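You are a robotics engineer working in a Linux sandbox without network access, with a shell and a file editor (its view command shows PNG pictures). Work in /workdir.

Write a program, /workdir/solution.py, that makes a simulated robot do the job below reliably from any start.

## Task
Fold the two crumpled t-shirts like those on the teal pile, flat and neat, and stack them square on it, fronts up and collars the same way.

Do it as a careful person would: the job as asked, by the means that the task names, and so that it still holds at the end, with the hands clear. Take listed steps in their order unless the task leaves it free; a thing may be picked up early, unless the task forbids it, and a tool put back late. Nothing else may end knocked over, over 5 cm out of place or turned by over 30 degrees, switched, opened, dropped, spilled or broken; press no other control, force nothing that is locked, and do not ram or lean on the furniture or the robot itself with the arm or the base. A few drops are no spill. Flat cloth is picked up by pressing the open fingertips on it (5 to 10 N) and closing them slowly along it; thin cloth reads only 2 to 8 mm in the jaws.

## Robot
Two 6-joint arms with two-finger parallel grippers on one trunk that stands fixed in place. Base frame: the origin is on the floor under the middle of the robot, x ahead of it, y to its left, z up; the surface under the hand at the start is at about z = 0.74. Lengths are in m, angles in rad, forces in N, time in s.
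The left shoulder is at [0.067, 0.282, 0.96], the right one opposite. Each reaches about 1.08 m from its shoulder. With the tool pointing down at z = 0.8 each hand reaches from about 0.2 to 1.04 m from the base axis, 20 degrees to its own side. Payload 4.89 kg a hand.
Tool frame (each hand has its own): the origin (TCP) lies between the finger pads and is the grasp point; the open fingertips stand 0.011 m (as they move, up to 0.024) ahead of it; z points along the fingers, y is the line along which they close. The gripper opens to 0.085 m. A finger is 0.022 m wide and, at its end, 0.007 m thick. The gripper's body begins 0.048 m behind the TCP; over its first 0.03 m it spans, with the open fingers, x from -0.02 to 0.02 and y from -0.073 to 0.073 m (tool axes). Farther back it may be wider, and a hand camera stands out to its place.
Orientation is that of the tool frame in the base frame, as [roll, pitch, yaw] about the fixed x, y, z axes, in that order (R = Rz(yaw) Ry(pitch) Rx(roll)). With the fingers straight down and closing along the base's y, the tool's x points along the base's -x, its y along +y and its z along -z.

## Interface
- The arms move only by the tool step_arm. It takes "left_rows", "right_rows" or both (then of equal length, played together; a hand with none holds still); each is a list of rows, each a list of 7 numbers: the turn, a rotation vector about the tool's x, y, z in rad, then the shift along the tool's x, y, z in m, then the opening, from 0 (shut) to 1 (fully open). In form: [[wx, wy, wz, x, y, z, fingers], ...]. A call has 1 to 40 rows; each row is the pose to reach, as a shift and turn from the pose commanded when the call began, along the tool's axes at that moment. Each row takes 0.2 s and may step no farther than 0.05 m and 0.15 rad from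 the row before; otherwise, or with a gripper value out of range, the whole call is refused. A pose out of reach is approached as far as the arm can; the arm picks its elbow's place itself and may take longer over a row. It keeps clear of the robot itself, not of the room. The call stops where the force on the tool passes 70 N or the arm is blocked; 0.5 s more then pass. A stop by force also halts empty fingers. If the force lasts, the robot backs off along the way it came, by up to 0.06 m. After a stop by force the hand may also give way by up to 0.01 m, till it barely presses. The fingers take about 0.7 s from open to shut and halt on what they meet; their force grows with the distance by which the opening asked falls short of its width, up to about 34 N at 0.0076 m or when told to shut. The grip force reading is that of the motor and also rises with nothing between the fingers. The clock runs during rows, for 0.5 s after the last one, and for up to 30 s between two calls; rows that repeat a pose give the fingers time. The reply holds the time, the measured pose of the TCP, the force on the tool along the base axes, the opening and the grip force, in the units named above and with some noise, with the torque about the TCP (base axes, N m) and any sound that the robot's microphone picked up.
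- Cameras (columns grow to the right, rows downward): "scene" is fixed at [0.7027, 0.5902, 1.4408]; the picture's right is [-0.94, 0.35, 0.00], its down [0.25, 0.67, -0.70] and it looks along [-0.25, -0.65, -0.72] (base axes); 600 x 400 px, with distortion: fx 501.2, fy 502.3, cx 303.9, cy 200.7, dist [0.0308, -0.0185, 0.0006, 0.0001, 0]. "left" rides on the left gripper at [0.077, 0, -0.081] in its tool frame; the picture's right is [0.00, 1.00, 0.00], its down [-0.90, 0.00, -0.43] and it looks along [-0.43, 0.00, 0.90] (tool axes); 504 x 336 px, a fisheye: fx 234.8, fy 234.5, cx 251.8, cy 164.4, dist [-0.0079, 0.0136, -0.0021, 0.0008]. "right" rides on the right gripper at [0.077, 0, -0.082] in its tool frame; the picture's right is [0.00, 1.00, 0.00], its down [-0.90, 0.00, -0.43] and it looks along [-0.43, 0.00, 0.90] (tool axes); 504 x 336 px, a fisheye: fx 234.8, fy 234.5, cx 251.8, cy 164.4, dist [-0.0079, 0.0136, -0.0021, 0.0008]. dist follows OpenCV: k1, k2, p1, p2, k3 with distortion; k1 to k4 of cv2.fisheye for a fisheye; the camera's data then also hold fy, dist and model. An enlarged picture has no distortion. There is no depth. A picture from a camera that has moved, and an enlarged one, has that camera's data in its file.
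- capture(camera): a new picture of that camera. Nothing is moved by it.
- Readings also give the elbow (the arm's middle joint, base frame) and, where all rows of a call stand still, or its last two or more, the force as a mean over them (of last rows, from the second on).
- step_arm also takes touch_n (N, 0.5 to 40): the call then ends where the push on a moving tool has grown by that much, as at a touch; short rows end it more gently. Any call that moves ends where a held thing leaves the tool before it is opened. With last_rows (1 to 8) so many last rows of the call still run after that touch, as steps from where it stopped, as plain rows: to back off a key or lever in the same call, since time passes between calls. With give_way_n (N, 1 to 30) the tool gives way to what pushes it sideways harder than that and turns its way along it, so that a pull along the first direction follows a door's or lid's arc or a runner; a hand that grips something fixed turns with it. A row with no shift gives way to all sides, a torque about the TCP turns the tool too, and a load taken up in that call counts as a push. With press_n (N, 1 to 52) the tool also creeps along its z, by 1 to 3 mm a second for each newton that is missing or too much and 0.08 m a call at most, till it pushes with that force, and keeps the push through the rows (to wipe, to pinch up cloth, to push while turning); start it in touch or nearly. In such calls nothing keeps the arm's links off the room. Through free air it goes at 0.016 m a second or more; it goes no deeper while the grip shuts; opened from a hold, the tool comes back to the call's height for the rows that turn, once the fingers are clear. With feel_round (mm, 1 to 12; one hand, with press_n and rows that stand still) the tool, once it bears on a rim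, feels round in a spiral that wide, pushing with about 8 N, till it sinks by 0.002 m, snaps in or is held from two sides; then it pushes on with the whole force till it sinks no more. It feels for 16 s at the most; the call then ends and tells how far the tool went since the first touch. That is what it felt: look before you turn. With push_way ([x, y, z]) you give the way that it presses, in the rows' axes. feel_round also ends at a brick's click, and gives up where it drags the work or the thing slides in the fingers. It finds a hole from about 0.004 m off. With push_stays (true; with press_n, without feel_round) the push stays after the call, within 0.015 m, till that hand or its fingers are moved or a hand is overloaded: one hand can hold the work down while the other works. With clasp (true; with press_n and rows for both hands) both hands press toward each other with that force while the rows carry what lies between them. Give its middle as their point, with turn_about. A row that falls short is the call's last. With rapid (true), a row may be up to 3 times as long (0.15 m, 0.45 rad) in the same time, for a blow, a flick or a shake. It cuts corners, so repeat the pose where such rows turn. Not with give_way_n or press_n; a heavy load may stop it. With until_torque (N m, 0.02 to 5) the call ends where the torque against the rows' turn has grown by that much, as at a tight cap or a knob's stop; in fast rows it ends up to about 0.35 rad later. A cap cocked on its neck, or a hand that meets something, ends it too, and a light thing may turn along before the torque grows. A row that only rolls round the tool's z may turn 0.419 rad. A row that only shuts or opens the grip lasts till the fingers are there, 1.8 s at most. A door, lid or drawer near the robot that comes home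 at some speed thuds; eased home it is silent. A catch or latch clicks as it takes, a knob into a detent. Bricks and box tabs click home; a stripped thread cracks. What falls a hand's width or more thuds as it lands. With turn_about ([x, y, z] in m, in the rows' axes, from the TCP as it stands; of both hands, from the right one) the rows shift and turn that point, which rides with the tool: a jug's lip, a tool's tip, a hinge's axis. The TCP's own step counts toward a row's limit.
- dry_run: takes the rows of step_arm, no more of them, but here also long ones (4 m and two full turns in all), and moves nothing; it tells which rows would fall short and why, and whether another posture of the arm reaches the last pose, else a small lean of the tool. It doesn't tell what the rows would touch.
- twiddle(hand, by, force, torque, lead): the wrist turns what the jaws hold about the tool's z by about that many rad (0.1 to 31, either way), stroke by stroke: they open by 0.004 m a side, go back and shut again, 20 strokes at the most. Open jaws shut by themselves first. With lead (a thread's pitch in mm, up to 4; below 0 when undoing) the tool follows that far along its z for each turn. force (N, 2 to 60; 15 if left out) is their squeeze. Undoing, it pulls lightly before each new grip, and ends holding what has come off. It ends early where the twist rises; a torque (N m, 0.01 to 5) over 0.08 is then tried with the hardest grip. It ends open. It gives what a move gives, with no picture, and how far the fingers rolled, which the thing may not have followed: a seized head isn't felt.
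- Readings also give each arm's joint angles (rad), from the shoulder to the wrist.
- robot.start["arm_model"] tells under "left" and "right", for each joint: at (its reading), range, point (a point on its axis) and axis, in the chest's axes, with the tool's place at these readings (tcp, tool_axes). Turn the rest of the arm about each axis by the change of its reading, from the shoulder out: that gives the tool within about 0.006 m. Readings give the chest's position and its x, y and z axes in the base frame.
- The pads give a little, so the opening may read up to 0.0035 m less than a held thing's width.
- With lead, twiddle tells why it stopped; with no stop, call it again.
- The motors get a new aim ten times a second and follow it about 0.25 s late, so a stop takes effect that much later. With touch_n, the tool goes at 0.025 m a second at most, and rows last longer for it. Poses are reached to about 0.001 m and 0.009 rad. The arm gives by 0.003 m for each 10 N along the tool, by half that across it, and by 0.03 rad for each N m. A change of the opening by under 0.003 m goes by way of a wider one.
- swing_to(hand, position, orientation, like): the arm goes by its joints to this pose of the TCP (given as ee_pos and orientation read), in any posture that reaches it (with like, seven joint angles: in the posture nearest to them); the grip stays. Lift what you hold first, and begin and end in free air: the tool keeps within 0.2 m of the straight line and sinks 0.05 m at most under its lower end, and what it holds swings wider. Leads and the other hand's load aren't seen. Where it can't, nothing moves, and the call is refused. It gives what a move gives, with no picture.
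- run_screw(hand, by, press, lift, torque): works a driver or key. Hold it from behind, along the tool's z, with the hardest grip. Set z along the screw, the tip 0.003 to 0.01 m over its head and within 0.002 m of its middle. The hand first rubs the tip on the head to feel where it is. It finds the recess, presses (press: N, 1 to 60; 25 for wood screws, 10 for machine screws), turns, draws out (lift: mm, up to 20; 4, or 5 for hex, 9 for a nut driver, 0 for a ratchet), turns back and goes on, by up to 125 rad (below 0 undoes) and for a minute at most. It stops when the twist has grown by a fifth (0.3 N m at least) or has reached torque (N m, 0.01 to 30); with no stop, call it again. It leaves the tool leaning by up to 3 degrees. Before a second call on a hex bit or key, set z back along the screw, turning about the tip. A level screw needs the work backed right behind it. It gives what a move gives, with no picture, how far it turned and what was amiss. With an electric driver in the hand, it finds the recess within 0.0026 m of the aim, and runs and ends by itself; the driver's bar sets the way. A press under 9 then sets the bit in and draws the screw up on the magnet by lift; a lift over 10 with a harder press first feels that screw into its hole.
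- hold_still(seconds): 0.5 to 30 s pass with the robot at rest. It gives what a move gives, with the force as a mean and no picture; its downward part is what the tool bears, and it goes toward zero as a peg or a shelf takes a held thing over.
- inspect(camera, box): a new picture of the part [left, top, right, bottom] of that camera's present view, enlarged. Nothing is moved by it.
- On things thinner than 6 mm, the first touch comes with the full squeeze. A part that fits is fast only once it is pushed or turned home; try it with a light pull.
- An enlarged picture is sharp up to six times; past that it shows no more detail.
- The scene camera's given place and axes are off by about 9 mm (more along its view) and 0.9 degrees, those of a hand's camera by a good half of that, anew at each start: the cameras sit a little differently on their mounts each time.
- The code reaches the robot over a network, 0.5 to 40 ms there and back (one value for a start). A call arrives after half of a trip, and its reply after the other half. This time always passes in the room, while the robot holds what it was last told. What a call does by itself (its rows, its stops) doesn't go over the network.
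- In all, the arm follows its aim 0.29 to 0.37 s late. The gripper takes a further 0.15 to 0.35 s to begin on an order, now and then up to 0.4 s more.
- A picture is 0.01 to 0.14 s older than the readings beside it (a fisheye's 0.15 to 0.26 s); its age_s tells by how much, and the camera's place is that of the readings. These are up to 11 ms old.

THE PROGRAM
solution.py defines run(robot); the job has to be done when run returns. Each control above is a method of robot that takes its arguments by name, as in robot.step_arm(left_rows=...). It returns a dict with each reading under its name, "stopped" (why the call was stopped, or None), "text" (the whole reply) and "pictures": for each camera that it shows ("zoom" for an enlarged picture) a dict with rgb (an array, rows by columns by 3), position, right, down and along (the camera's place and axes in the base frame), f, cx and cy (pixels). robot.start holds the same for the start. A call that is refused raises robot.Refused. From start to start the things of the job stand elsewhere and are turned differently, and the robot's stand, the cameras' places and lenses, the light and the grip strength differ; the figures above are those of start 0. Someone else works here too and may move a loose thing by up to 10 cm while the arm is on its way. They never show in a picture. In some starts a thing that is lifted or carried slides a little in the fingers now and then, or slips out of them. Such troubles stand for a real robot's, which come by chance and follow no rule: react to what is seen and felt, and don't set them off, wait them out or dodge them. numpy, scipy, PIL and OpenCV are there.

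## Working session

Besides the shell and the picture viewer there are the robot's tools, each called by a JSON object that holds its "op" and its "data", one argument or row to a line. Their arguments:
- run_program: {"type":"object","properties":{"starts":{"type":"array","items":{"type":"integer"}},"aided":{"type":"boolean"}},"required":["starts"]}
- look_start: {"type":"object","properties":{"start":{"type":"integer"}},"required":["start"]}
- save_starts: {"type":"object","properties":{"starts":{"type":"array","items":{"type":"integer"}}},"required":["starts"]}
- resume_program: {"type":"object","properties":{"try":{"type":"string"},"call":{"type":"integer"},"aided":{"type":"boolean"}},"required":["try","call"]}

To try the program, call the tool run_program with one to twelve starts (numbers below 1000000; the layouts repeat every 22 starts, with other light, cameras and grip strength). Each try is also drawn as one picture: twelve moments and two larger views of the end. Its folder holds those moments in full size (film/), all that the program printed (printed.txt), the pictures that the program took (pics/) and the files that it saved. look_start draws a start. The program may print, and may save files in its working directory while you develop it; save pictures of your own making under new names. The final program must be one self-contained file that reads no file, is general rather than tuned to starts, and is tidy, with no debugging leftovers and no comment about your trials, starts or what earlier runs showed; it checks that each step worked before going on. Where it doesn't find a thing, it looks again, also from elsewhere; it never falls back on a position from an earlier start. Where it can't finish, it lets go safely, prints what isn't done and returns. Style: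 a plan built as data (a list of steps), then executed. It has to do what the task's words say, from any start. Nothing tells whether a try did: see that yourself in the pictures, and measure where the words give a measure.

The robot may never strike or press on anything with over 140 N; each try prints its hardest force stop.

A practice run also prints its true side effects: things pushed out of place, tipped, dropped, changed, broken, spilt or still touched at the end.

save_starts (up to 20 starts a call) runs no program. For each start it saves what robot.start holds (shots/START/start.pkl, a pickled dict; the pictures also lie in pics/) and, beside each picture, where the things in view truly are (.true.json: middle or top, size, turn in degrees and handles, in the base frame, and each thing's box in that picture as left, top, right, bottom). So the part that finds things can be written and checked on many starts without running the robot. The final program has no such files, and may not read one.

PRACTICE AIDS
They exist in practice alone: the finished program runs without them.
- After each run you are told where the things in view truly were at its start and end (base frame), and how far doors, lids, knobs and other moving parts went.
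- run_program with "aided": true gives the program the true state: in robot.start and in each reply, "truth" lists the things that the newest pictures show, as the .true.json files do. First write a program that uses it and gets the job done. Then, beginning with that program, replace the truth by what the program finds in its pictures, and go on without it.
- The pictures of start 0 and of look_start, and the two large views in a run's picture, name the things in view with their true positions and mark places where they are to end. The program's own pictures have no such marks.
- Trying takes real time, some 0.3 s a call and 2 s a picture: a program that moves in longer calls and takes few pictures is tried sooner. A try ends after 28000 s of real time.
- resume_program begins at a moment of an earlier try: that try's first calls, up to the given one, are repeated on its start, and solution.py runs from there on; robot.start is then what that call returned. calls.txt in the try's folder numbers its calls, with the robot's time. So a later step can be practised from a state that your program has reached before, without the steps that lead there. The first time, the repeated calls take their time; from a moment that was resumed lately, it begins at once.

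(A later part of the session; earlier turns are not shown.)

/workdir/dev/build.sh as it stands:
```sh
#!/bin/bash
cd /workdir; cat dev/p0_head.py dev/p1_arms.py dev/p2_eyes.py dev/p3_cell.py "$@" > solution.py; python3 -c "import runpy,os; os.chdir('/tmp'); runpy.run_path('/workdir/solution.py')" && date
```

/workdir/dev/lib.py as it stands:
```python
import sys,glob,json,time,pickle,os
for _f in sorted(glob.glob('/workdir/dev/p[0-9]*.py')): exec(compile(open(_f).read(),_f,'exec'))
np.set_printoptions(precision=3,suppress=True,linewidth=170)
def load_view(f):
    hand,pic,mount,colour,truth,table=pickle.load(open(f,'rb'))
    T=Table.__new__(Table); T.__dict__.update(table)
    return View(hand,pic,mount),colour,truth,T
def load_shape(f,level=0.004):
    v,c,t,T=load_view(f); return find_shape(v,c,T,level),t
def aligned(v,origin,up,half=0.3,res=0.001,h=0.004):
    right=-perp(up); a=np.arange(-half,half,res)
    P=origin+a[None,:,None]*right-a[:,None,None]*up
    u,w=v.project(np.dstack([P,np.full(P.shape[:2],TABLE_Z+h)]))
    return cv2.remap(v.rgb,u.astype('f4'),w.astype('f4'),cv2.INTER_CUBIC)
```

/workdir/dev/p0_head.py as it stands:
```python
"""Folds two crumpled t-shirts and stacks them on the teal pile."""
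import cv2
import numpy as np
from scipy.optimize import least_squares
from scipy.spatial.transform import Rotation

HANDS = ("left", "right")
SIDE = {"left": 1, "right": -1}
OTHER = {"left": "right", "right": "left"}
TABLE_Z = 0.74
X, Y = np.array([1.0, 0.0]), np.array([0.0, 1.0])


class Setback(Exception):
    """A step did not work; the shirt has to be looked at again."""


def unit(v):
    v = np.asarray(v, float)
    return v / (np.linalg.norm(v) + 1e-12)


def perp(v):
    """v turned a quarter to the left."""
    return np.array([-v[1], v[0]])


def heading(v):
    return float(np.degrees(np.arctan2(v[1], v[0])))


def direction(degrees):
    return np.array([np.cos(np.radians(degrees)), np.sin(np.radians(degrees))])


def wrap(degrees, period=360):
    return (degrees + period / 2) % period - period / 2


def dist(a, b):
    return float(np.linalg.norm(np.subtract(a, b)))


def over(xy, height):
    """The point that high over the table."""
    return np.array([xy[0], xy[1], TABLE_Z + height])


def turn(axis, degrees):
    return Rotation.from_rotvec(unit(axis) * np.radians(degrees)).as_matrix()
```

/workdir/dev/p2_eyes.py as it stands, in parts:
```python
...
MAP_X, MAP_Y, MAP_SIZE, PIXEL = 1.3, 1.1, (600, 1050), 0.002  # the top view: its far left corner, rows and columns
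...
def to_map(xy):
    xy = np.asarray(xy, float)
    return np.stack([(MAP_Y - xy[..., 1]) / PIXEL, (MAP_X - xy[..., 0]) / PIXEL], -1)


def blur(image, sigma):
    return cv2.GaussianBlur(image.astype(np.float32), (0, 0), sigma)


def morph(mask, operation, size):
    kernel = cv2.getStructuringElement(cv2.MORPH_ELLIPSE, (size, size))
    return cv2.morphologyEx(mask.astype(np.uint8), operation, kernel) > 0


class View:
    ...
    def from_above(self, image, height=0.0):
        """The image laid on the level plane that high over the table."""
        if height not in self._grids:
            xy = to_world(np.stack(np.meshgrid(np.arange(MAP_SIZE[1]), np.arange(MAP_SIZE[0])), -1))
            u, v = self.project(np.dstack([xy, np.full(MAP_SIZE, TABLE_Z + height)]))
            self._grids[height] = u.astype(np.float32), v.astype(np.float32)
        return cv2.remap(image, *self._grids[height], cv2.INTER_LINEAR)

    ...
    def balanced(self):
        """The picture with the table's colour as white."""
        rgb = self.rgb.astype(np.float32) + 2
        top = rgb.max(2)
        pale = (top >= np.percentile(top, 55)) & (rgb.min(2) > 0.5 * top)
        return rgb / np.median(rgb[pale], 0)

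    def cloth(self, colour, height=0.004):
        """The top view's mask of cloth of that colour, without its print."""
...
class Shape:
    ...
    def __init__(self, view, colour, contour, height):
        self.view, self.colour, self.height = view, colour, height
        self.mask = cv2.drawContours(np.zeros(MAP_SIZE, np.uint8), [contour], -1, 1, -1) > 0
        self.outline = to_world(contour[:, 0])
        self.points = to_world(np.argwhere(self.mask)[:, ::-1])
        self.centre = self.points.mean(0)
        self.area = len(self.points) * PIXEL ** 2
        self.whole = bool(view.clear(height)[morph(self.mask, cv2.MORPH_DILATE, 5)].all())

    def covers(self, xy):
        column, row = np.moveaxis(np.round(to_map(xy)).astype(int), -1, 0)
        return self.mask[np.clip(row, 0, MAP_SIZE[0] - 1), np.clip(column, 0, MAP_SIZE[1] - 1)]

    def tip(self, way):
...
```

View /workdir/m.png

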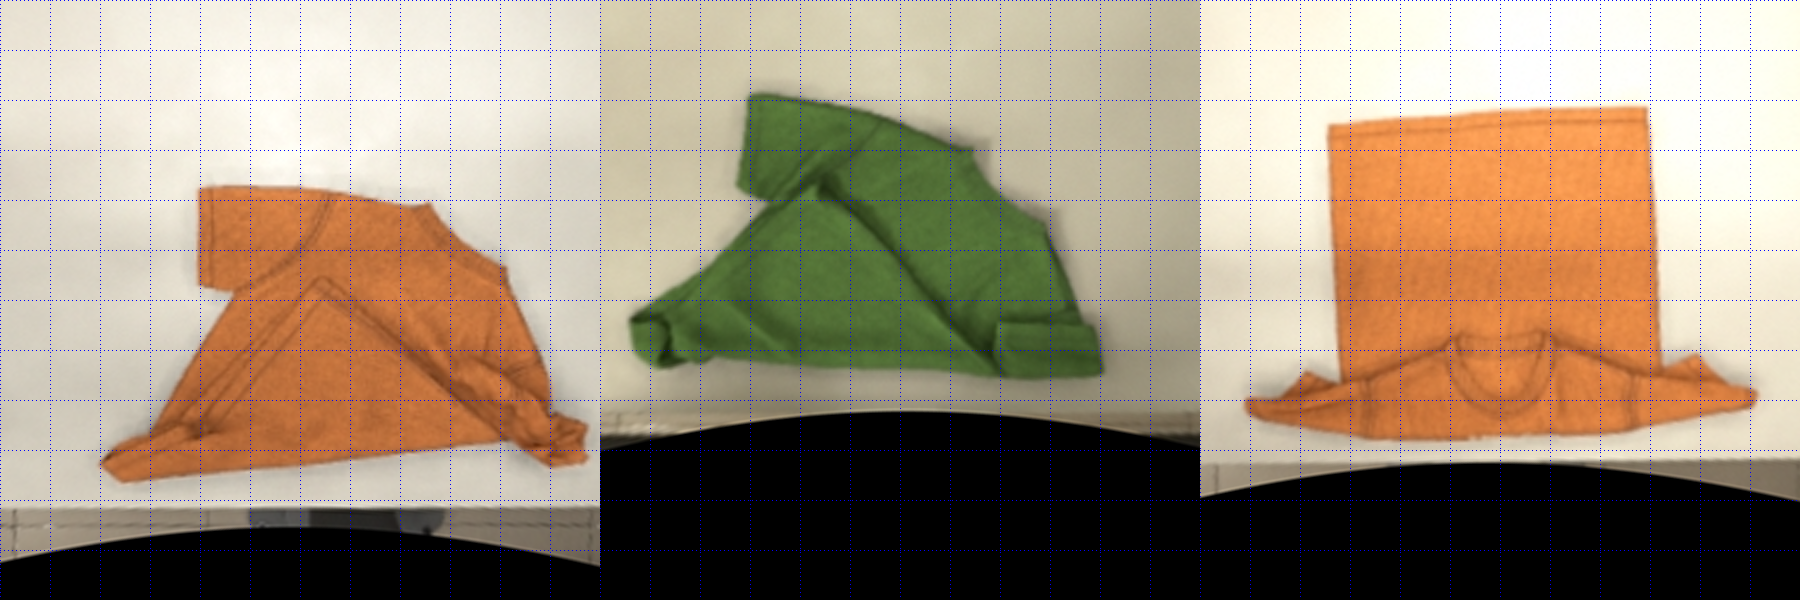

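```bash
cd /workdir; cat > dev/p2b_shirt.py <<'EOF'
# ---------------------------------------------------------------- the shirt

# Half of a flat shirt's outline: across from the middle, and up from the line between the collar's tips.
NECK = np.array([(0.0, -0.012), (0.03, -0.009), (0.049, 0.0), (0.056, -0.007)])
SHOULDER, CUFF_TOP, CUFF_LOW = np.array([0.135, -0.047]), np.array([0.24, -0.125]), np.array([0.18, -0.203])
ARMPIT, HEM_CORNER = np.array([0.16, -0.19]), np.array([0.16, -0.43])


def polyline(points, spacing=0.006):
    """Evenly spaced points along the line through the given ones."""
    points = np.asarray(points, float)
    run = np.r_[0, np.cumsum(np.linalg.norm(np.diff(points, axis=0), axis=1))]
    at = np.linspace(0, run[-1], max(2, int(round(run[-1] / spacing)) + 1))
    return np.c_[np.interp(at, run, points[:, 0]), np.interp(at, run, points[:, 1])]


def both_sides(points):
    points = np.asarray(points, float)
    return np.vstack([points[::-1] * (-1, 1), points])


def grid(across, up, spacing=0.01):
    return np.stack(np.meshgrid(np.arange(*across, spacing), np.arange(*up, spacing)), -1).reshape(-1, 2)


class Frame:
    """A shirt's own axes on the table: the origin between the collar's tips, up from the hem to the collar."""

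    def __init__(self, origin, up, misfit=0.0):
        self.origin, self.up, self.misfit = np.asarray(origin, float), unit(up), misfit
        self.across = perp(self.up)

    def world(self, own):
        return self.origin + np.asarray(own, float) @ np.array([self.across, self.up])

    def own(self, xy):
        return (np.asarray(xy) - self.origin) @ np.array([self.across, self.up]).T


def fit_frame(shape, line, frame, softness=0.003):
    """Shifts and turns the frame till the line, given in it, lies on the outline."""
    def gaps(pose):
        return shape.outside(Frame(pose[:2], direction(pose[2])).world(line))

    best = least_squares(gaps, [*frame.origin, heading(frame.up)], loss="soft_l1", f_scale=softness,
                         x_scale=[0.01, 0.01, 3], diff_step=None, max_nfev=30)
    return Frame(best.x[:2], direction(best.x[2]), float(np.sqrt(np.mean(best.fun ** 2))))


def find_collars(shape):
    """Frames in which the outline runs like a neck between two shoulders, the best first."""
    ring = polyline(np.vstack([shape.outline, shape.outline[:1]]), 0.004)
    chord = np.roll(ring, -14, 0) - np.roll(ring, 14, 0)
    middles = (np.roll(ring, -14, 0) + np.roll(ring, 14, 0)) / 2
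    chest = grid((-0.09, 0.091), (-0.17, -0.04), 0.02)
    found = []
    for droop in (-0.008, 0.005, 0.02):
        line = polyline(both_sides([*NECK, SHOULDER - (0.005, droop)]), 0.005)
        rough = []
        for middle, along in zip(middles, chord):
            for frame in (Frame(middle, way * perp(along)) for way in (1, -1)):
                if shape.covers(frame.world([(0, -0.08), (0, 0.03)])).tolist() == [True, False]:
                    frame.misfit = shape.outside(frame.world(line)).std()
                    rough.append(frame)
        for frame in _apart(rough)[:3]:
            frame = fit_frame(shape, line, frame)
            notch = shape.outside(frame.world(both_sides(NECK[:3])))
            frame.misfit += 0.02 * (1 - shape.covers(frame.world(chest)).mean()) + 0.5 * np.abs(notch).mean()
            found.append(frame)
    return _apart(found)


def _apart(frames):
    kept = []
    for frame in sorted(frames, key=lambda f: f.misfit):
        if all(dist(frame.origin, other.origin) > 0.03 for other in kept):
            kept.append(frame)
    return kept


def print_area(shape, frame):
    """How much of the pale print shows on the chest."""
    chest = to_map(frame.world(grid((-0.06, 0.061), (-0.22, -0.07), PIXEL))).round().astype(int)
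    chest = np.clip(chest, 0, np.array(MAP_SIZE[::-1]) - 1)
    pale = morph(shape.mask, cv2.MORPH_ERODE, 5) & ~shape.view.cloth(shape.colour, shape.height) \
        & (shape.view.from_above(shape.view.balanced(), shape.height).min(2) > 0.35)
    return pale[chest[:, 1], chest[:, 0]].sum() * PIXEL ** 2


def edge_along(shape, start, way, most=0.3):
    """Where a walk from start, inside the cloth, leaves it."""
    steps = start + np.arange(0, most, 0.001)[:, None] * way
    return steps[np.argmax(np.r_[shape.outside(steps)[:-1] > 0, True])]


EOF
python3 - <<'EOF'
s=open('/workdir/dev/p2_eyes.py').read()
s=s.replace("import least_squares","import least_squares")
s=s.replace('''    def covers(self, xy):
        column, row = np.moveaxis(np.round(to_map(xy)).astype(int), -1, 0)
        return self.mask[np.clip(row, 0, MAP_SIZE[0] - 1), np.clip(column, 0, MAP_SIZE[1] - 1)]
''','''        outer, inner = (cv2.distanceTransform(m.astype(np.uint8), cv2.DIST_L2, 0) for m in (~self.mask, self.mask))
        self._distance = blur(np.where(self.mask, 0.5 - inner, outer - 0.5), 0.8) * PIXEL

    def outside(self, xy):
        """How far these points lie outside the outline; below zero within it."""
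        pixels = to_map(xy)
        return map_coordinates(self._distance, [pixels[..., 1].ravel(), pixels[..., 0].ravel()], float, 1,
                               mode="nearest").reshape(pixels.shape[:-1])

    def covers(self, xy):
        return self.outside(xy) < 0
''').replace("5)].all())\n\n        outer","5)].all())\n        outer")
open('/workdir/dev/p2_eyes.py','w').write(s)
s=open('/workdir/dev/p0_head.py').read()
s=s.replace("from scipy.optimize","from scipy.ndimage import map_coordinates\nfrom scipy.optimize")
open('/workdir/dev/p0_head.py','w').write(s)
EOF
sed -i 's#dev/p2_eyes.py dev/p3_cell.py#dev/p2_eyes.py dev/p2b_shirt.py dev/p3_cell.py#' dev/build.sh
cat > dev/t_collar.py <<'EOF'
exec(open('dev/lib.py').read())
for f in sorted(sum([glob.glob(a) for a in sys.argv[1:]],[])):
    s,t=load_shape(f)
    if s is None or not t or s.area<0.035: continue
    t0=time.time(); F=find_collars(s)
    print(f[5:-4],f'area {s.area:.3f} {time.time()-t0:.1f}s',*[f"| {k.misfit*1000:.1f} d{dist(k.world((0,-0.012)),t['neck'][:2])*1000:.0f} p{print_area(s,k)*1e4:.0f}" for k in F[:3]])
EOF
python3 dev/t_collar.py 'runs/006*/v*.pkl'
```

```text
006_start0/v03 area 0.048 0.2s | 8.9 d130 p0 | 12.0 d102 p0 | 12.8 d129 p0
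006_start0/v04 area 0.053 0.2s | 9.3 d170 p0 | 13.3 d152 p0 | 13.6 d261 p0
006_start0/v05 area 0.088 0.2s | 2.8 d4 p0 | 5.9 d96 p0 | 9.2 d103 p0
006_start0/v06 area 0.095 0.2s | 11.2 d142 p0 | 12.1 d179 p0 | 13.6 d198 p0
006_start0/v07 area 0.109 0.2s | 4.3 d6 p0 | 7.3 d89 p0 | 9.6 d390 p0
006_start1/v03 area 0.035 0.2s | 11.1 d112 p0 | 16.0 d60 p0 | 17.8 d129 p0
006_start1/v04 area 0.057 0.2s | 7.5 d105 p0 | 9.4 d6 p0 | 19.7 d228 p0
006_start1/v05 area 0.081 0.2s | 3.8 d3 p0 | 6.3 d104 p0 | 13.7 d160 p0
006_start1/v06 area 0.102 0.2s | 9.9 d228 p0 | 10.2 d244 p0 | 13.5 d164 p0
006_start1/v07 area 0.114 0.2s | 3.3 d5 p0 | 5.9 d97 p0 | 11.7 d88 p0
006_start13/v03 area 0.055 0.2s | 8.1 d113 p0 | 10.1 d128 p0 | 10.2 d95 p0
006_start13/v04 area 0.053 0.2s | 9.0 d122 p0 | 13.2 d289 p0 | 13.8 d209 p0
006_start13/v05 area 0.037 0.2s | 15.6 d54 p0 | 15.7 d113 p0 | 18.9 d98 p0
006_start13/v06 area 0.047 0.2s | 12.1 d72 p0 | 13.2 d222 p0 | 17.9 d115 p0
006_start2/v03 area 0.053 0.2s | 8.1 d106 p2 | 9.4 d6 p20 | 10.9 d210 p0
006_start2/v04 area 0.054 0.2s | 10.1 d159 p0 | 15.1 d89 p7 | 16.0 d136 p0
006_start2/v05 area 0.110 0.2s | 10.7 d199 p0 | 12.9 d231 p0 | 13.2 d158 p0
006_start2/v06 area 0.071 0.2s | 7.9 d146 p1 | 8.8 d101 p7 | 10.4 d7 p13
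006_start2/v07 area 0.075 0.2s | 7.6 d12 p0 | 8.2 d100 p0 | 11.6 d314 p0
006_start3/v03 area 0.038 0.1s | 11.9 d105 p0 | 14.9 d185 p0 | 15.6 d32 p0
006_start3/v04 area 0.065 0.2s | 10.1 d102 p0 | 12.5 d145 p0 | 14.1 d76 p0
006_start3/v05 area 0.083 0.2s | 3.1 d6 p0 | 5.6 d97 p0 | 12.7 d144 p0
006_start3/v06 area 0.100 0.2s | 11.5 d116 p2 | 12.5 d105 p4 | 13.3 d176 p0
006_start3/v07 area 0.113 0.2s | 3.5 d6 p0 | 5.1 d175 p0 | 6.2 d89 p0
```

```bash
cd /workdir; ls; ls dev; wc -l dev/*.py; cat dev/build.sh; cat dev/p0_head.py dev/p1_arms.py
```

```text
dev
m.png
m_hand.png
m_scene.png
pics
runs
shots
solution.py
start0
base.py
build.sh
cal_eval.py
cal_test.py
dbg.py
e1.py
e2.py
e2lib.py
e3.py
e4.py
lib.py
mock.py
mont.py
p0_head.py
p1_arms.py
p2_eyes.py
p2b_shirt.py
p3_cell.py
sheet.py
t_collar.py
t_table.py
vis.py
   68 dev/base.py
   16 dev/cal_eval.py
   76 dev/cal_test.py
   37 dev/dbg.py
   23 dev/e1.py
   25 dev/e2.py
  103 dev/e2lib.py
   12 dev/e3.py
   36 dev/e4.py
   14 dev/lib.py
   53 dev/mock.py
   17 dev/mont.py
   53 dev/p0_head.py
  127 dev/p1_arms.py
  215 dev/p2_eyes.py
   95 dev/p2b_shirt.py
  171 dev/p3_cell.py
   16 dev/sheet.py
    6 dev/t_collar.py
   14 dev/t_table.py
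   40 dev/vis.py
 1217 total
#!/bin/bash
cd /workdir; cat dev/p0_head.py dev/p1_arms.py dev/p2_eyes.py dev/p2b_shirt.py dev/p3_cell.py "$@" > solution.py; python3 -c "import runpy,os; os.chdir('/tmp'); runpy.run_path('/workdir/solution.py')" && date
"""Folds two crumpled t-shirts and stacks them on the teal pile."""
import cv2
import numpy as np
from scipy.ndimage import map_coordinates
from scipy.optimize import least_squares
from scipy.spatial.transform import Rotation

HANDS = ("left", "right")
SIDE = {"left": 1, "right": -1}
OTHER = {"left": "right", "right": "left"}
TABLE_Z = 0.74
X, Y = np.array([1.0, 0.0]), np.array([0.0, 1.0])


class Setback(Exception):
    """A step did not work; the shirt has to be looked at again."""


def unit(v):
    v = np.asarray(v, float)
    return v / (np.linalg.norm(v) + 1e-12)


def perp(v):
    """v turned a quarter to the left."""
    return np.array([-v[1], v[0]])


def heading(v):
    return float(np.degrees(np.arctan2(v[1], v[0])))


def direction(degrees):
    return np.array([np.cos(np.radians(degrees)), np.sin(np.radians(degrees))])


def wrap(degrees, period=360):
    return (degrees + period / 2) % period - period / 2


def dist(a, b):
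    return float(np.linalg.norm(np.subtract(a, b)))


def over(xy, height):
    """The point that high over the table."""
    return np.array([xy[0], xy[1], TABLE_Z + height])


def turn(axis, degrees):
    return Rotation.from_rotvec(unit(axis) * np.radians(degrees)).as_matrix()


# ---------------------------------------------------------------- arms

ARM_BASE = {"left": np.array([0.06, 0.42]), "right": np.array([0.06, -0.42])}
SHOULDER_Z, ARM_OFFSET, WRIST_LINK, TOOL_LINK, ARM_LENGTH = 0.96, 0.133, 0.1, 0.242, 0.79
FAST, BRISK, SLOW = 0.135, 0.09, 0.045  # m a row


def pointing_down(yaw=0.0, pitch=0.0, roll=0.0):
    """The tool's axes; with yaw 0 the fingers close along y and the camera faces away from the robot."""
    return turn((0, 0, 1), yaw) @ turn((0, 1, 0), -pitch) @ turn((1, 0, 0), roll) @ np.diag([-1.0, 1.0, -1.0])


def arm_plane(hand, xy):
    """Heading (degrees) of the arm that reaches xy, and how far out along it xy lies."""
    d = np.asarray(xy[:2]) - ARM_BASE[hand]
    r = max(np.linalg.norm(d), ARM_OFFSET + 0.01)
    return heading(d) + SIDE[hand] * np.degrees(np.arcsin(ARM_OFFSET / r)), np.sqrt(r * r - ARM_OFFSET ** 2)


def lean_needed(hand, p):
    """By how many degrees the fingers have to lean outward to reach p."""
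    out = arm_plane(hand, p)[1]
    t = np.radians(np.arange(0.0, 80.0))
    wrist = np.hypot(out - TOOL_LINK * np.sin(t) - WRIST_LINK * np.cos(t),
                     p[2] + TOOL_LINK * np.cos(t) - WRIST_LINK * np.sin(t) - SHOULDER_Z)
    fits = np.flatnonzero(wrist < ARM_LENGTH)
    return float(fits[0]) if len(fits) else 80.0 + 1000 * (wrist.min() - ARM_LENGTH)


def within_reach(hand, p, axes):
    wrist = p - TOOL_LINK * axes[:, 2]
    way, out = arm_plane(hand, wrist)
    link = WRIST_LINK * unit([-axes[2, 2], axes[:2, 2] @ direction(way)])
    return np.hypot(out - link[0], wrist[2] - link[1] - SHOULDER_Z) < ARM_LENGTH


def reaching(hand, p, upright):
    """The tool's axes nearest to upright with which the hand reaches p."""
    axis = -perp(direction(arm_plane(hand, p)[0]))
    return turn((*axis, 0), min(lean_needed(hand, p), 80)) @ upright


class Aim:
    """Where a hand is to go; what is None stays. Given axes hold as they are, else the tool leans to reach."""

    def __init__(self, p=None, yaw=None, grip=None, axes=None, roll=None):
        self.p, self.yaw, self.grip, self.axes, self.roll = p, yaw, grip, axes, roll


class Arms:
    """Turns aims in the base frame into rows for step_arm."""

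    def __init__(self, robot):
        self.robot, self.reading = robot, robot.start
        self.grip = {h: min(1.0, self.opening(h) / 0.085) for h in HANDS}
        self.yaw = {h: heading(self.axes(h)[:2, 1]) - 90 for h in HANDS}
        self.roll = {h: 0.0 for h in HANDS}

    def place(self, hand):
        return np.array(self.reading[hand + "_ee_pos"], float)

    def axes(self, hand):
        return Rotation.from_euler("xyz", self.reading[hand + "_orientation"]).as_matrix()

    def opening(self, hand):
        return self.reading[hand + "_opening"]

    def force(self, hand):
        return np.array(self.reading[hand + "_contact_force"], float)

    def move(self, *legs, step=FAST, hold=0, **options):
        """Runs through the legs, each a dict of aims by hand, with "step" or "rows" if it has its own pace."""
        hands = [h for h in HANDS if any(h in leg for leg in legs)]
        rapid = step > SLOW and not options
        tracks = {h: [(self.place(h), self.axes(h), self.grip[h])] for h in hands}
        for leg in legs:
            count = leg.get("rows", 1)
            while True:
                pieces = {h: self._piece(h, tracks[h][-1], leg.get(h, Aim()), count) for h in hands}
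                if all(self._within([tracks[h][-1]] + pieces[h], leg.get("step", step), 0.42 if rapid else 0.14)
                       for h in hands) or count > 80:
                    break
                count += 1
            for h in hands:
                tracks[h] += pieces[h]
                aim = leg.get(h, Aim())
                self.yaw[h] = self.yaw[h] if aim.yaw is None else aim.yaw
                self.roll[h] = self.roll[h] if aim.roll is None else aim.roll
        tracks = {h: t[1:] + t[-1:] * hold for h, t in tracks.items()}
        for first in range(0, len(tracks[hands[0]]), 40):
            part = {h: t[first:first + 40] for h, t in tracks.items()}
            rows = {h + "_rows": self._rows(h, t) for h, t in part.items()}
            self.reading = self.robot.step_arm(**rows, **options, **({"rapid": True} if rapid else {}))
            self.grip.update({h: t[-1][2] for h, t in part.items()})
            if self.reading["stopped"]:
                break
        return self.reading["stopped"]

    def _piece(self, hand, start, aim, count):
        p0, axes0, grip0 = start
        p1 = p0 if aim.p is None else np.asarray(aim.p, float)
        grip1 = grip0 if aim.grip is None else aim.grip
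        yaw0, roll0 = self.yaw[hand], self.roll[hand]
        yaw1, roll1 = yaw0 if aim.yaw is None else aim.yaw, roll0 if aim.roll is None else aim.roll
        still = aim.p is None and aim.yaw is None and aim.axes is None and aim.roll is None

        def plain(share):
            upright = pointing_down(yaw0 + share * (yaw1 - yaw0), 0, roll0 + share * (roll1 - roll0))
            return reaching(hand, p0 + share * (p1 - p0), upright)

        off0 = Rotation.from_matrix(plain(0).T @ axes0).as_rotvec()
        off1 = off0 if still else np.zeros(3) if aim.axes is None else \
            Rotation.from_matrix(plain(1).T @ aim.axes).as_rotvec()
        return [(p0 + s * (p1 - p0), plain(s) @ Rotation.from_rotvec(off0 + s * (off1 - off0)).as_matrix(),
                 grip0 + s * (grip1 - grip0)) for s in np.arange(1, count + 1) / count]

    @staticmethod
    def _within(track, shift, angle):
        return all(dist(a[0], b[0]) <= shift + 1e-6 and np.trace(a[1].T @ b[1]) >= 1 + 2 * np.cos(angle)
                   for a, b in zip(track, track[1:]))

    def _rows(self, hand, track):
        p0, axes0 = self.place(hand), self.axes(hand)
        return [[*Rotation.from_matrix(axes0.T @ axes).as_rotvec().tolist(), *(axes0.T @ (p - p0)).tolist(),
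                 float(np.clip(grip, 0, 1))] for p, axes, grip in track]
```

```bash
cd /workdir; cat dev/p2_eyes.py dev/p2b_shirt.py
```

```text
# ---------------------------------------------------------------- pictures

MAP_X, MAP_Y, MAP_SIZE, PIXEL = 1.3, 1.1, (600, 1050), 0.002  # the top view: its far left corner, rows and columns


def to_world(pixels):
    pixels = np.asarray(pixels, float)
    return np.stack([MAP_X - pixels[..., 1] * PIXEL, MAP_Y - pixels[..., 0] * PIXEL], -1)


def to_map(xy):
    xy = np.asarray(xy, float)
    return np.stack([(MAP_Y - xy[..., 1]) / PIXEL, (MAP_X - xy[..., 0]) / PIXEL], -1)


def blur(image, sigma):
    return cv2.GaussianBlur(image.astype(np.float32), (0, 0), sigma)


def morph(mask, operation, size):
    kernel = cv2.getStructuringElement(cv2.MORPH_ELLIPSE, (size, size))
    return cv2.morphologyEx(mask.astype(np.uint8), operation, kernel) > 0


class View:
    """A hand camera's picture; mount is the shift and turn by which the camera sits off its given place."""

    def __init__(self, hand, picture, mount=np.zeros(6)):
        self.hand, self.picture, self.rgb = hand, picture, np.ascontiguousarray(picture["rgb"])
        given = Rotation.from_matrix(np.array([picture[k] for k in ("right", "down", "along")]).T).as_matrix()
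        self.origin = np.asarray(picture["position"], float) + given @ mount[:3]
        self.axes = given @ Rotation.from_rotvec(mount[3:]).as_matrix()
        self._grids = {}

    def project(self, points):
        q = (points - self.origin) @ self.axes
        r = np.hypot(q[..., 0], q[..., 1]) + 1e-12
        angle = np.arctan2(r, q[..., 2])
        scale = angle * np.polyval([*self.picture["dist"][::-1], 1], angle * angle) / r
        return (self.picture["cx"] + self.picture["f"] * q[..., 0] * scale,
                self.picture["cy"] + self.picture["fy"] * q[..., 1] * scale)

    def from_above(self, image, height=0.0):
        """The image laid on the level plane that high over the table."""
        if height not in self._grids:
            xy = to_world(np.stack(np.meshgrid(np.arange(MAP_SIZE[1]), np.arange(MAP_SIZE[0])), -1))
            u, v = self.project(np.dstack([xy, np.full(MAP_SIZE, TABLE_Z + height)]))
            self._grids[height] = u.astype(np.float32), v.astype(np.float32)
        return cv2.remap(image, *self._grids[height], cv2.INTER_LINEAR)

    def clear(self, height=0.0):
        """The part of the top view that neither the lens's rim nor the open fingers hide."""
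        v, u = np.mgrid[:self.rgb.shape[0], :self.rgb.shape[1]]
        u, v = np.abs(u - self.picture["cx"]) / self.picture["f"], (v - self.picture["cy"]) / self.picture["f"]
        free = (np.hypot(u, v) < 1.04) & (v < 0.56) & ~((v > 0.13) & (u > 0.29) & (u < 0.5 + 1.2 * v))
        return self.from_above(free.astype(np.float32), height) > 0.99

    def balanced(self):
        """The picture with the table's colour as white."""
        rgb = self.rgb.astype(np.float32) + 2
        top = rgb.max(2)
        pale = (top >= np.percentile(top, 55)) & (rgb.min(2) > 0.5 * top)
        return rgb / np.median(rgb[pale], 0)

    def cloth(self, colour, height=0.004):
        """The top view's mask of cloth of that colour, without its print."""
        r, g, b = cv2.split(self.from_above(self.balanced(), height) + 0.01)
        if colour == "orange":
            mask = (r > 1.33 * g) & (r > 1.75 * b)
        elif colour == "green":
            mask = (g > 1.12 * r) & (g > 1.38 * b)
        else:
            mask = (g > 1.4 * r) & (b > 1.35 * r)
        return morph(mask & (np.maximum(r, g) > 0.08), cv2.MORPH_OPEN, 3)


def find_mounts(views):
    """How each hand's camera sits: the mounts with which the rays to the same spots of cloth meet best."""
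    height = 0.035
    origins, axes = np.array([v.origin for v in views]), np.array([v.axes for v in views])
    owner = np.array([HANDS.index(v.hand) for v in views])
    mounts = np.zeros((2, 6))
    for loss in ("soft_l1", "cauchy"):
        placed = [View(v.hand, v.picture, mounts[k]) for v, k in zip(views, owner)]
        textures = [_texture(v, height) for v in placed]
        pairs, rays = [], []
        for i, j in zip(*np.tril_indices(len(views), -1)):
            if dist(origins[i], origins[j]) < 0.45:
                spots = _track(textures[i], textures[j])
                pairs += [(i, j)] * len(spots[0])
                rays.append(np.stack([(np.c_[to_world(s), np.full(len(s), TABLE_Z + height)] - placed[k].origin)
                                      @ placed[k].axes for s, k in zip(spots, (i, j))], 1))
        if len(pairs) < 40:
            break
        pairs, rays = np.array(pairs), np.concatenate(rays)

        def gaps(flat):
            m = flat.reshape(2, 6)
            turned = axes @ Rotation.from_rotvec(m[owner, 3:]).as_matrix()
            shifted = origins + np.einsum("nij,nj->ni", axes, m[owner, :3])
            lines = np.einsum("nkij,nkj->nki", turned[pairs], rays)
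            normal = np.cross(lines[:, 0], lines[:, 1])
            gap = ((shifted[pairs[:, 0]] - shifted[pairs[:, 1]]) * normal).sum(1) / np.linalg.norm(normal, axis=1)
            return np.r_[gap / 0.001, (m / np.repeat([0.005, 0.008], 3)).ravel()]

        mounts = least_squares(gaps, mounts.ravel(), loss=loss, x_scale=0.005).x.reshape(2, 6)
    return dict(zip(HANDS, mounts))


def _texture(view, height):
    rgb = view.from_above(view.balanced(), height) + 0.04
    coloured = morph(rgb.max(2) > 1.7 * rgb.min(2), cv2.MORPH_OPEN, 5)
    coloured = morph(morph(coloured, cv2.MORPH_CLOSE, 31), cv2.MORPH_DILATE, 7)
    grey = np.log(rgb.mean(2))
    return (np.clip(128 + 200 * (grey - blur(grey, 8)), 0, 255).astype(np.uint8),
            coloured & morph(view.clear(height), cv2.MORPH_ERODE, 15))


def _track(first, second):
    spots = cv2.goodFeaturesToTrack(first[0], 150, 0.02, 6, mask=(first[1] & second[1]).astype(np.uint8), blockSize=7)
    if spots is None:
        return np.zeros((0, 2)), np.zeros((0, 2))
    there, found, error = cv2.calcOpticalFlowPyrLK(first[0], second[0], spots, None, winSize=(17, 17))
    back, refound, _ = cv2.calcOpticalFlowPyrLK(second[0], first[0], there, None, winSize=(17, 17))
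    good = ((found & refound) > 0)[:, 0] & (np.linalg.norm(back - spots, axis=2)[:, 0] < 0.4) & (error[:, 0] < 22)
    return spots[good, 0], there[good, 0]


class Shape:
    """The outline of a piece of cloth on the table."""

    def __init__(self, view, colour, contour, height):
        self.view, self.colour, self.height = view, colour, height
        self.mask = cv2.drawContours(np.zeros(MAP_SIZE, np.uint8), [contour], -1, 1, -1) > 0
        self.outline = to_world(contour[:, 0])
        self.points = to_world(np.argwhere(self.mask)[:, ::-1])
        self.centre = self.points.mean(0)
        self.area = len(self.points) * PIXEL ** 2
        self.whole = bool(view.clear(height)[morph(self.mask, cv2.MORPH_DILATE, 5)].all())
        outer, inner = (cv2.distanceTransform(m.astype(np.uint8), cv2.DIST_L2, 0) for m in (~self.mask, self.mask))
        self._distance = blur(np.where(self.mask, 0.5 - inner, outer - 0.5), 0.8) * PIXEL

    def outside(self, xy):
        """How far these points lie outside the outline; below zero within it."""
        pixels = to_map(xy)
        return map_coordinates(self._distance, [pixels[..., 1].ravel(), pixels[..., 0].ravel()], float, 1,
                               mode="nearest").reshape(pixels.shape[:-1])

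    def covers(self, xy):
        return self.outside(xy) < 0

    def tip(self, way):
        """The outermost point in that direction, and the way from it into the cloth."""
        out = self.outline @ way
        point = self.outline[out > out.max() - 0.003].mean(0)
        return point, self.inward(point)

    def inward(self, point, radius=0.045):
        return unit(self.points[np.linalg.norm(self.points - point, axis=1) < radius].mean(0) - point)

    def ends(self):
        """The two points farthest apart."""
        hull = self.outline[cv2.convexHull(self.outline.astype(np.float32), returnPoints=False)[:, 0]]
        apart = np.linalg.norm(hull[:, None] - hull, axis=2)
        i, j = np.unravel_index(apart.argmax(), apart.shape)
        return hull[i], hull[j]


def find_shape(view, colour, table=None, height=0.004):
    """The largest piece of cloth of that colour (on the table, once that is known), or None."""
    mask = view.cloth(colour, height)
    if table is not None:
        xy = to_world(np.stack(np.meshgrid(np.arange(MAP_SIZE[1]), np.arange(MAP_SIZE[0])), -1))
        mask &= table.holds(xy, -0.06)
    contours = cv2.findContours(morph(mask, cv2.MORPH_CLOSE, 5).astype(np.uint8), cv2.RETR_EXTERNAL,
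                                cv2.CHAIN_APPROX_NONE)[0]
    largest = max(contours, key=cv2.contourArea, default=None)
    if largest is None or cv2.contourArea(largest) * PIXEL ** 2 < 0.006:
        return None
    return Shape(view, colour, largest, height)


class Table:
    """The table's near, far and left edge, found as long straight lines round the things that lie on it."""

    def __init__(self, views, things):
        greys = np.array([np.where(morph(v.clear(), cv2.MORPH_ERODE, 9),
                                   np.log(blur(v.from_above(v.balanced()).mean(2), 1.2) + 0.03), np.nan)
                          for v in views])
        low, high = np.min(things, 0), np.max(things, 0)
        self.near = self._edge(greys, 0, low[0] - 0.42, low[0] - 0.06, low[1] + 0.15, high[1] + 0.3, True)
        self.far = self._edge(greys, 0, max(high[0] + 0.06, self.near + 0.5), self.near + 0.95,
                              low[1], high[1] + 0.3, False)
        self.left = self._edge(greys, 1, high[1] + 0.2, min(high[1] + 0.9, MAP_Y - 0.02),
                               self.near + 0.03, self.near + 0.4, False)

    @staticmethod
    def _edge(greys, axis, start, end, side0, side1, last):
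        greys = greys if axis == 0 else greys.transpose(0, 2, 1)
        along, across = (MAP_X, MAP_Y) if axis == 0 else (MAP_Y, MAP_X)
        band = greys[:, :, int((across - side1) / PIXEL):int((across - side0) / PIXEL)]
        steps = np.ma.masked_invalid(band[:, 4:] - band[:, :-4]).transpose(1, 0, 2).reshape(band.shape[1] - 4, -1)
        strength = np.abs(np.ma.median(steps, axis=1).filled(0)) * (steps.count(1) > 60)
        places = along - (np.arange(len(strength)) + 2) * PIXEL
        strength[(places < start) | (places > end)] = 0
        strong = np.flatnonzero(strength >= min(0.5 * strength.max(), 0.15))
        first = strong[0] if last else strong[-1]
        window = np.arange(max(first - 5, 0), min(first + 6, len(strength)))
        return float(places[window[strength[window].argmax()]])

    def holds(self, xy, margin=0.0):
        xy = np.asarray(xy)
        return (xy[..., 0] > self.near + margin) & (xy[..., 0] < self.far - margin) & (xy[..., 1] < self.left - margin)


# ---------------------------------------------------------------- the shirt

# Half of a flat shirt's outline: across from the middle, and up from the line between the collar's tips.
NECK = np.array([(0.0, -0.012), (0.03, -0.009), (0.049, 0.0), (0.056, -0.007)])
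SHOULDER, CUFF_TOP, CUFF_LOW = np.array([0.135, -0.047]), np.array([0.24, -0.125]), np.array([0.18, -0.203])
ARMPIT, HEM_CORNER = np.array([0.16, -0.19]), np.array([0.16, -0.43])


def polyline(points, spacing=0.006):
    """Evenly spaced points along the line through the given ones."""
    points = np.asarray(points, float)
    run = np.r_[0, np.cumsum(np.linalg.norm(np.diff(points, axis=0), axis=1))]
    at = np.linspace(0, run[-1], max(2, int(round(run[-1] / spacing)) + 1))
    return np.c_[np.interp(at, run, points[:, 0]), np.interp(at, run, points[:, 1])]


def both_sides(points):
    points = np.asarray(points, float)
    return np.vstack([points[::-1] * (-1, 1), points])


def grid(across, up, spacing=0.01):
    return np.stack(np.meshgrid(np.arange(*across, spacing), np.arange(*up, spacing)), -1).reshape(-1, 2)


class Frame:
    """A shirt's own axes on the table: the origin between the collar's tips, up from the hem to the collar."""

    def __init__(self, origin, up, misfit=0.0):
        self.origin, self.up, self.misfit = np.asarray(origin, float), unit(up), misfit
        self.across = perp(self.up)

    def world(self, own):
        return self.origin + np.asarray(own, float) @ np.array([self.across, self.up])

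    def own(self, xy):
        return (np.asarray(xy) - self.origin) @ np.array([self.across, self.up]).T


def fit_frame(shape, line, frame, softness=0.003):
    """Shifts and turns the frame till the line, given in it, lies on the outline."""
    def gaps(pose):
        return shape.outside(Frame(pose[:2], direction(pose[2])).world(line))

    best = least_squares(gaps, [*frame.origin, heading(frame.up)], loss="soft_l1", f_scale=softness,
                         x_scale=[0.01, 0.01, 3], diff_step=None, max_nfev=30)
    return Frame(best.x[:2], direction(best.x[2]), float(np.sqrt(np.mean(best.fun ** 2))))


def find_collars(shape):
    """Frames in which the outline runs like a neck between two shoulders, the best first."""
    ring = polyline(np.vstack([shape.outline, shape.outline[:1]]), 0.004)
    chord = np.roll(ring, -14, 0) - np.roll(ring, 14, 0)
    middles = (np.roll(ring, -14, 0) + np.roll(ring, 14, 0)) / 2
    chest = grid((-0.09, 0.091), (-0.17, -0.04), 0.02)
    found = []
    for droop in (-0.008, 0.005, 0.02):
        line = polyline(both_sides([*NECK, SHOULDER - (0.005, droop)]), 0.005)
        rough = []
        for middle, along in zip(middles, chord):
            for frame in (Frame(middle, way * perp(along)) for way in (1, -1)):
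                if shape.covers(frame.world([(0, -0.08), (0, 0.03)])).tolist() == [True, False]:
                    frame.misfit = shape.outside(frame.world(line)).std()
                    rough.append(frame)
        for frame in _apart(rough)[:3]:
            frame = fit_frame(shape, line, frame)
            notch = shape.outside(frame.world(both_sides(NECK[:3])))
            frame.misfit += 0.02 * (1 - shape.covers(frame.world(chest)).mean()) + 0.5 * np.abs(notch).mean()
            found.append(frame)
    return _apart(found)


def _apart(frames):
    kept = []
    for frame in sorted(frames, key=lambda f: f.misfit):
        if all(dist(frame.origin, other.origin) > 0.03 for other in kept):
            kept.append(frame)
    return kept


def print_area(shape, frame):
    """How much of the pale print shows on the chest."""
    chest = to_map(frame.world(grid((-0.06, 0.061), (-0.22, -0.07), PIXEL))).round().astype(int)
    chest = np.clip(chest, 0, np.array(MAP_SIZE[::-1]) - 1)
    pale = morph(shape.mask, cv2.MORPH_ERODE, 5) & ~shape.view.cloth(shape.colour, shape.height) \
        & (shape.view.from_above(shape.view.balanced(), shape.height).min(2) > 0.35)
    return pale[chest[:, 1], chest[:, 0]].sum() * PIXEL ** 2


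def edge_along(shape, start, way, most=0.3):
    """Where a walk from start, inside the cloth, leaves it."""
    steps = start + np.arange(0, most, 0.001)[:, None] * way
    return steps[np.argmax(np.r_[shape.outside(steps)[:-1] > 0, True])]
```

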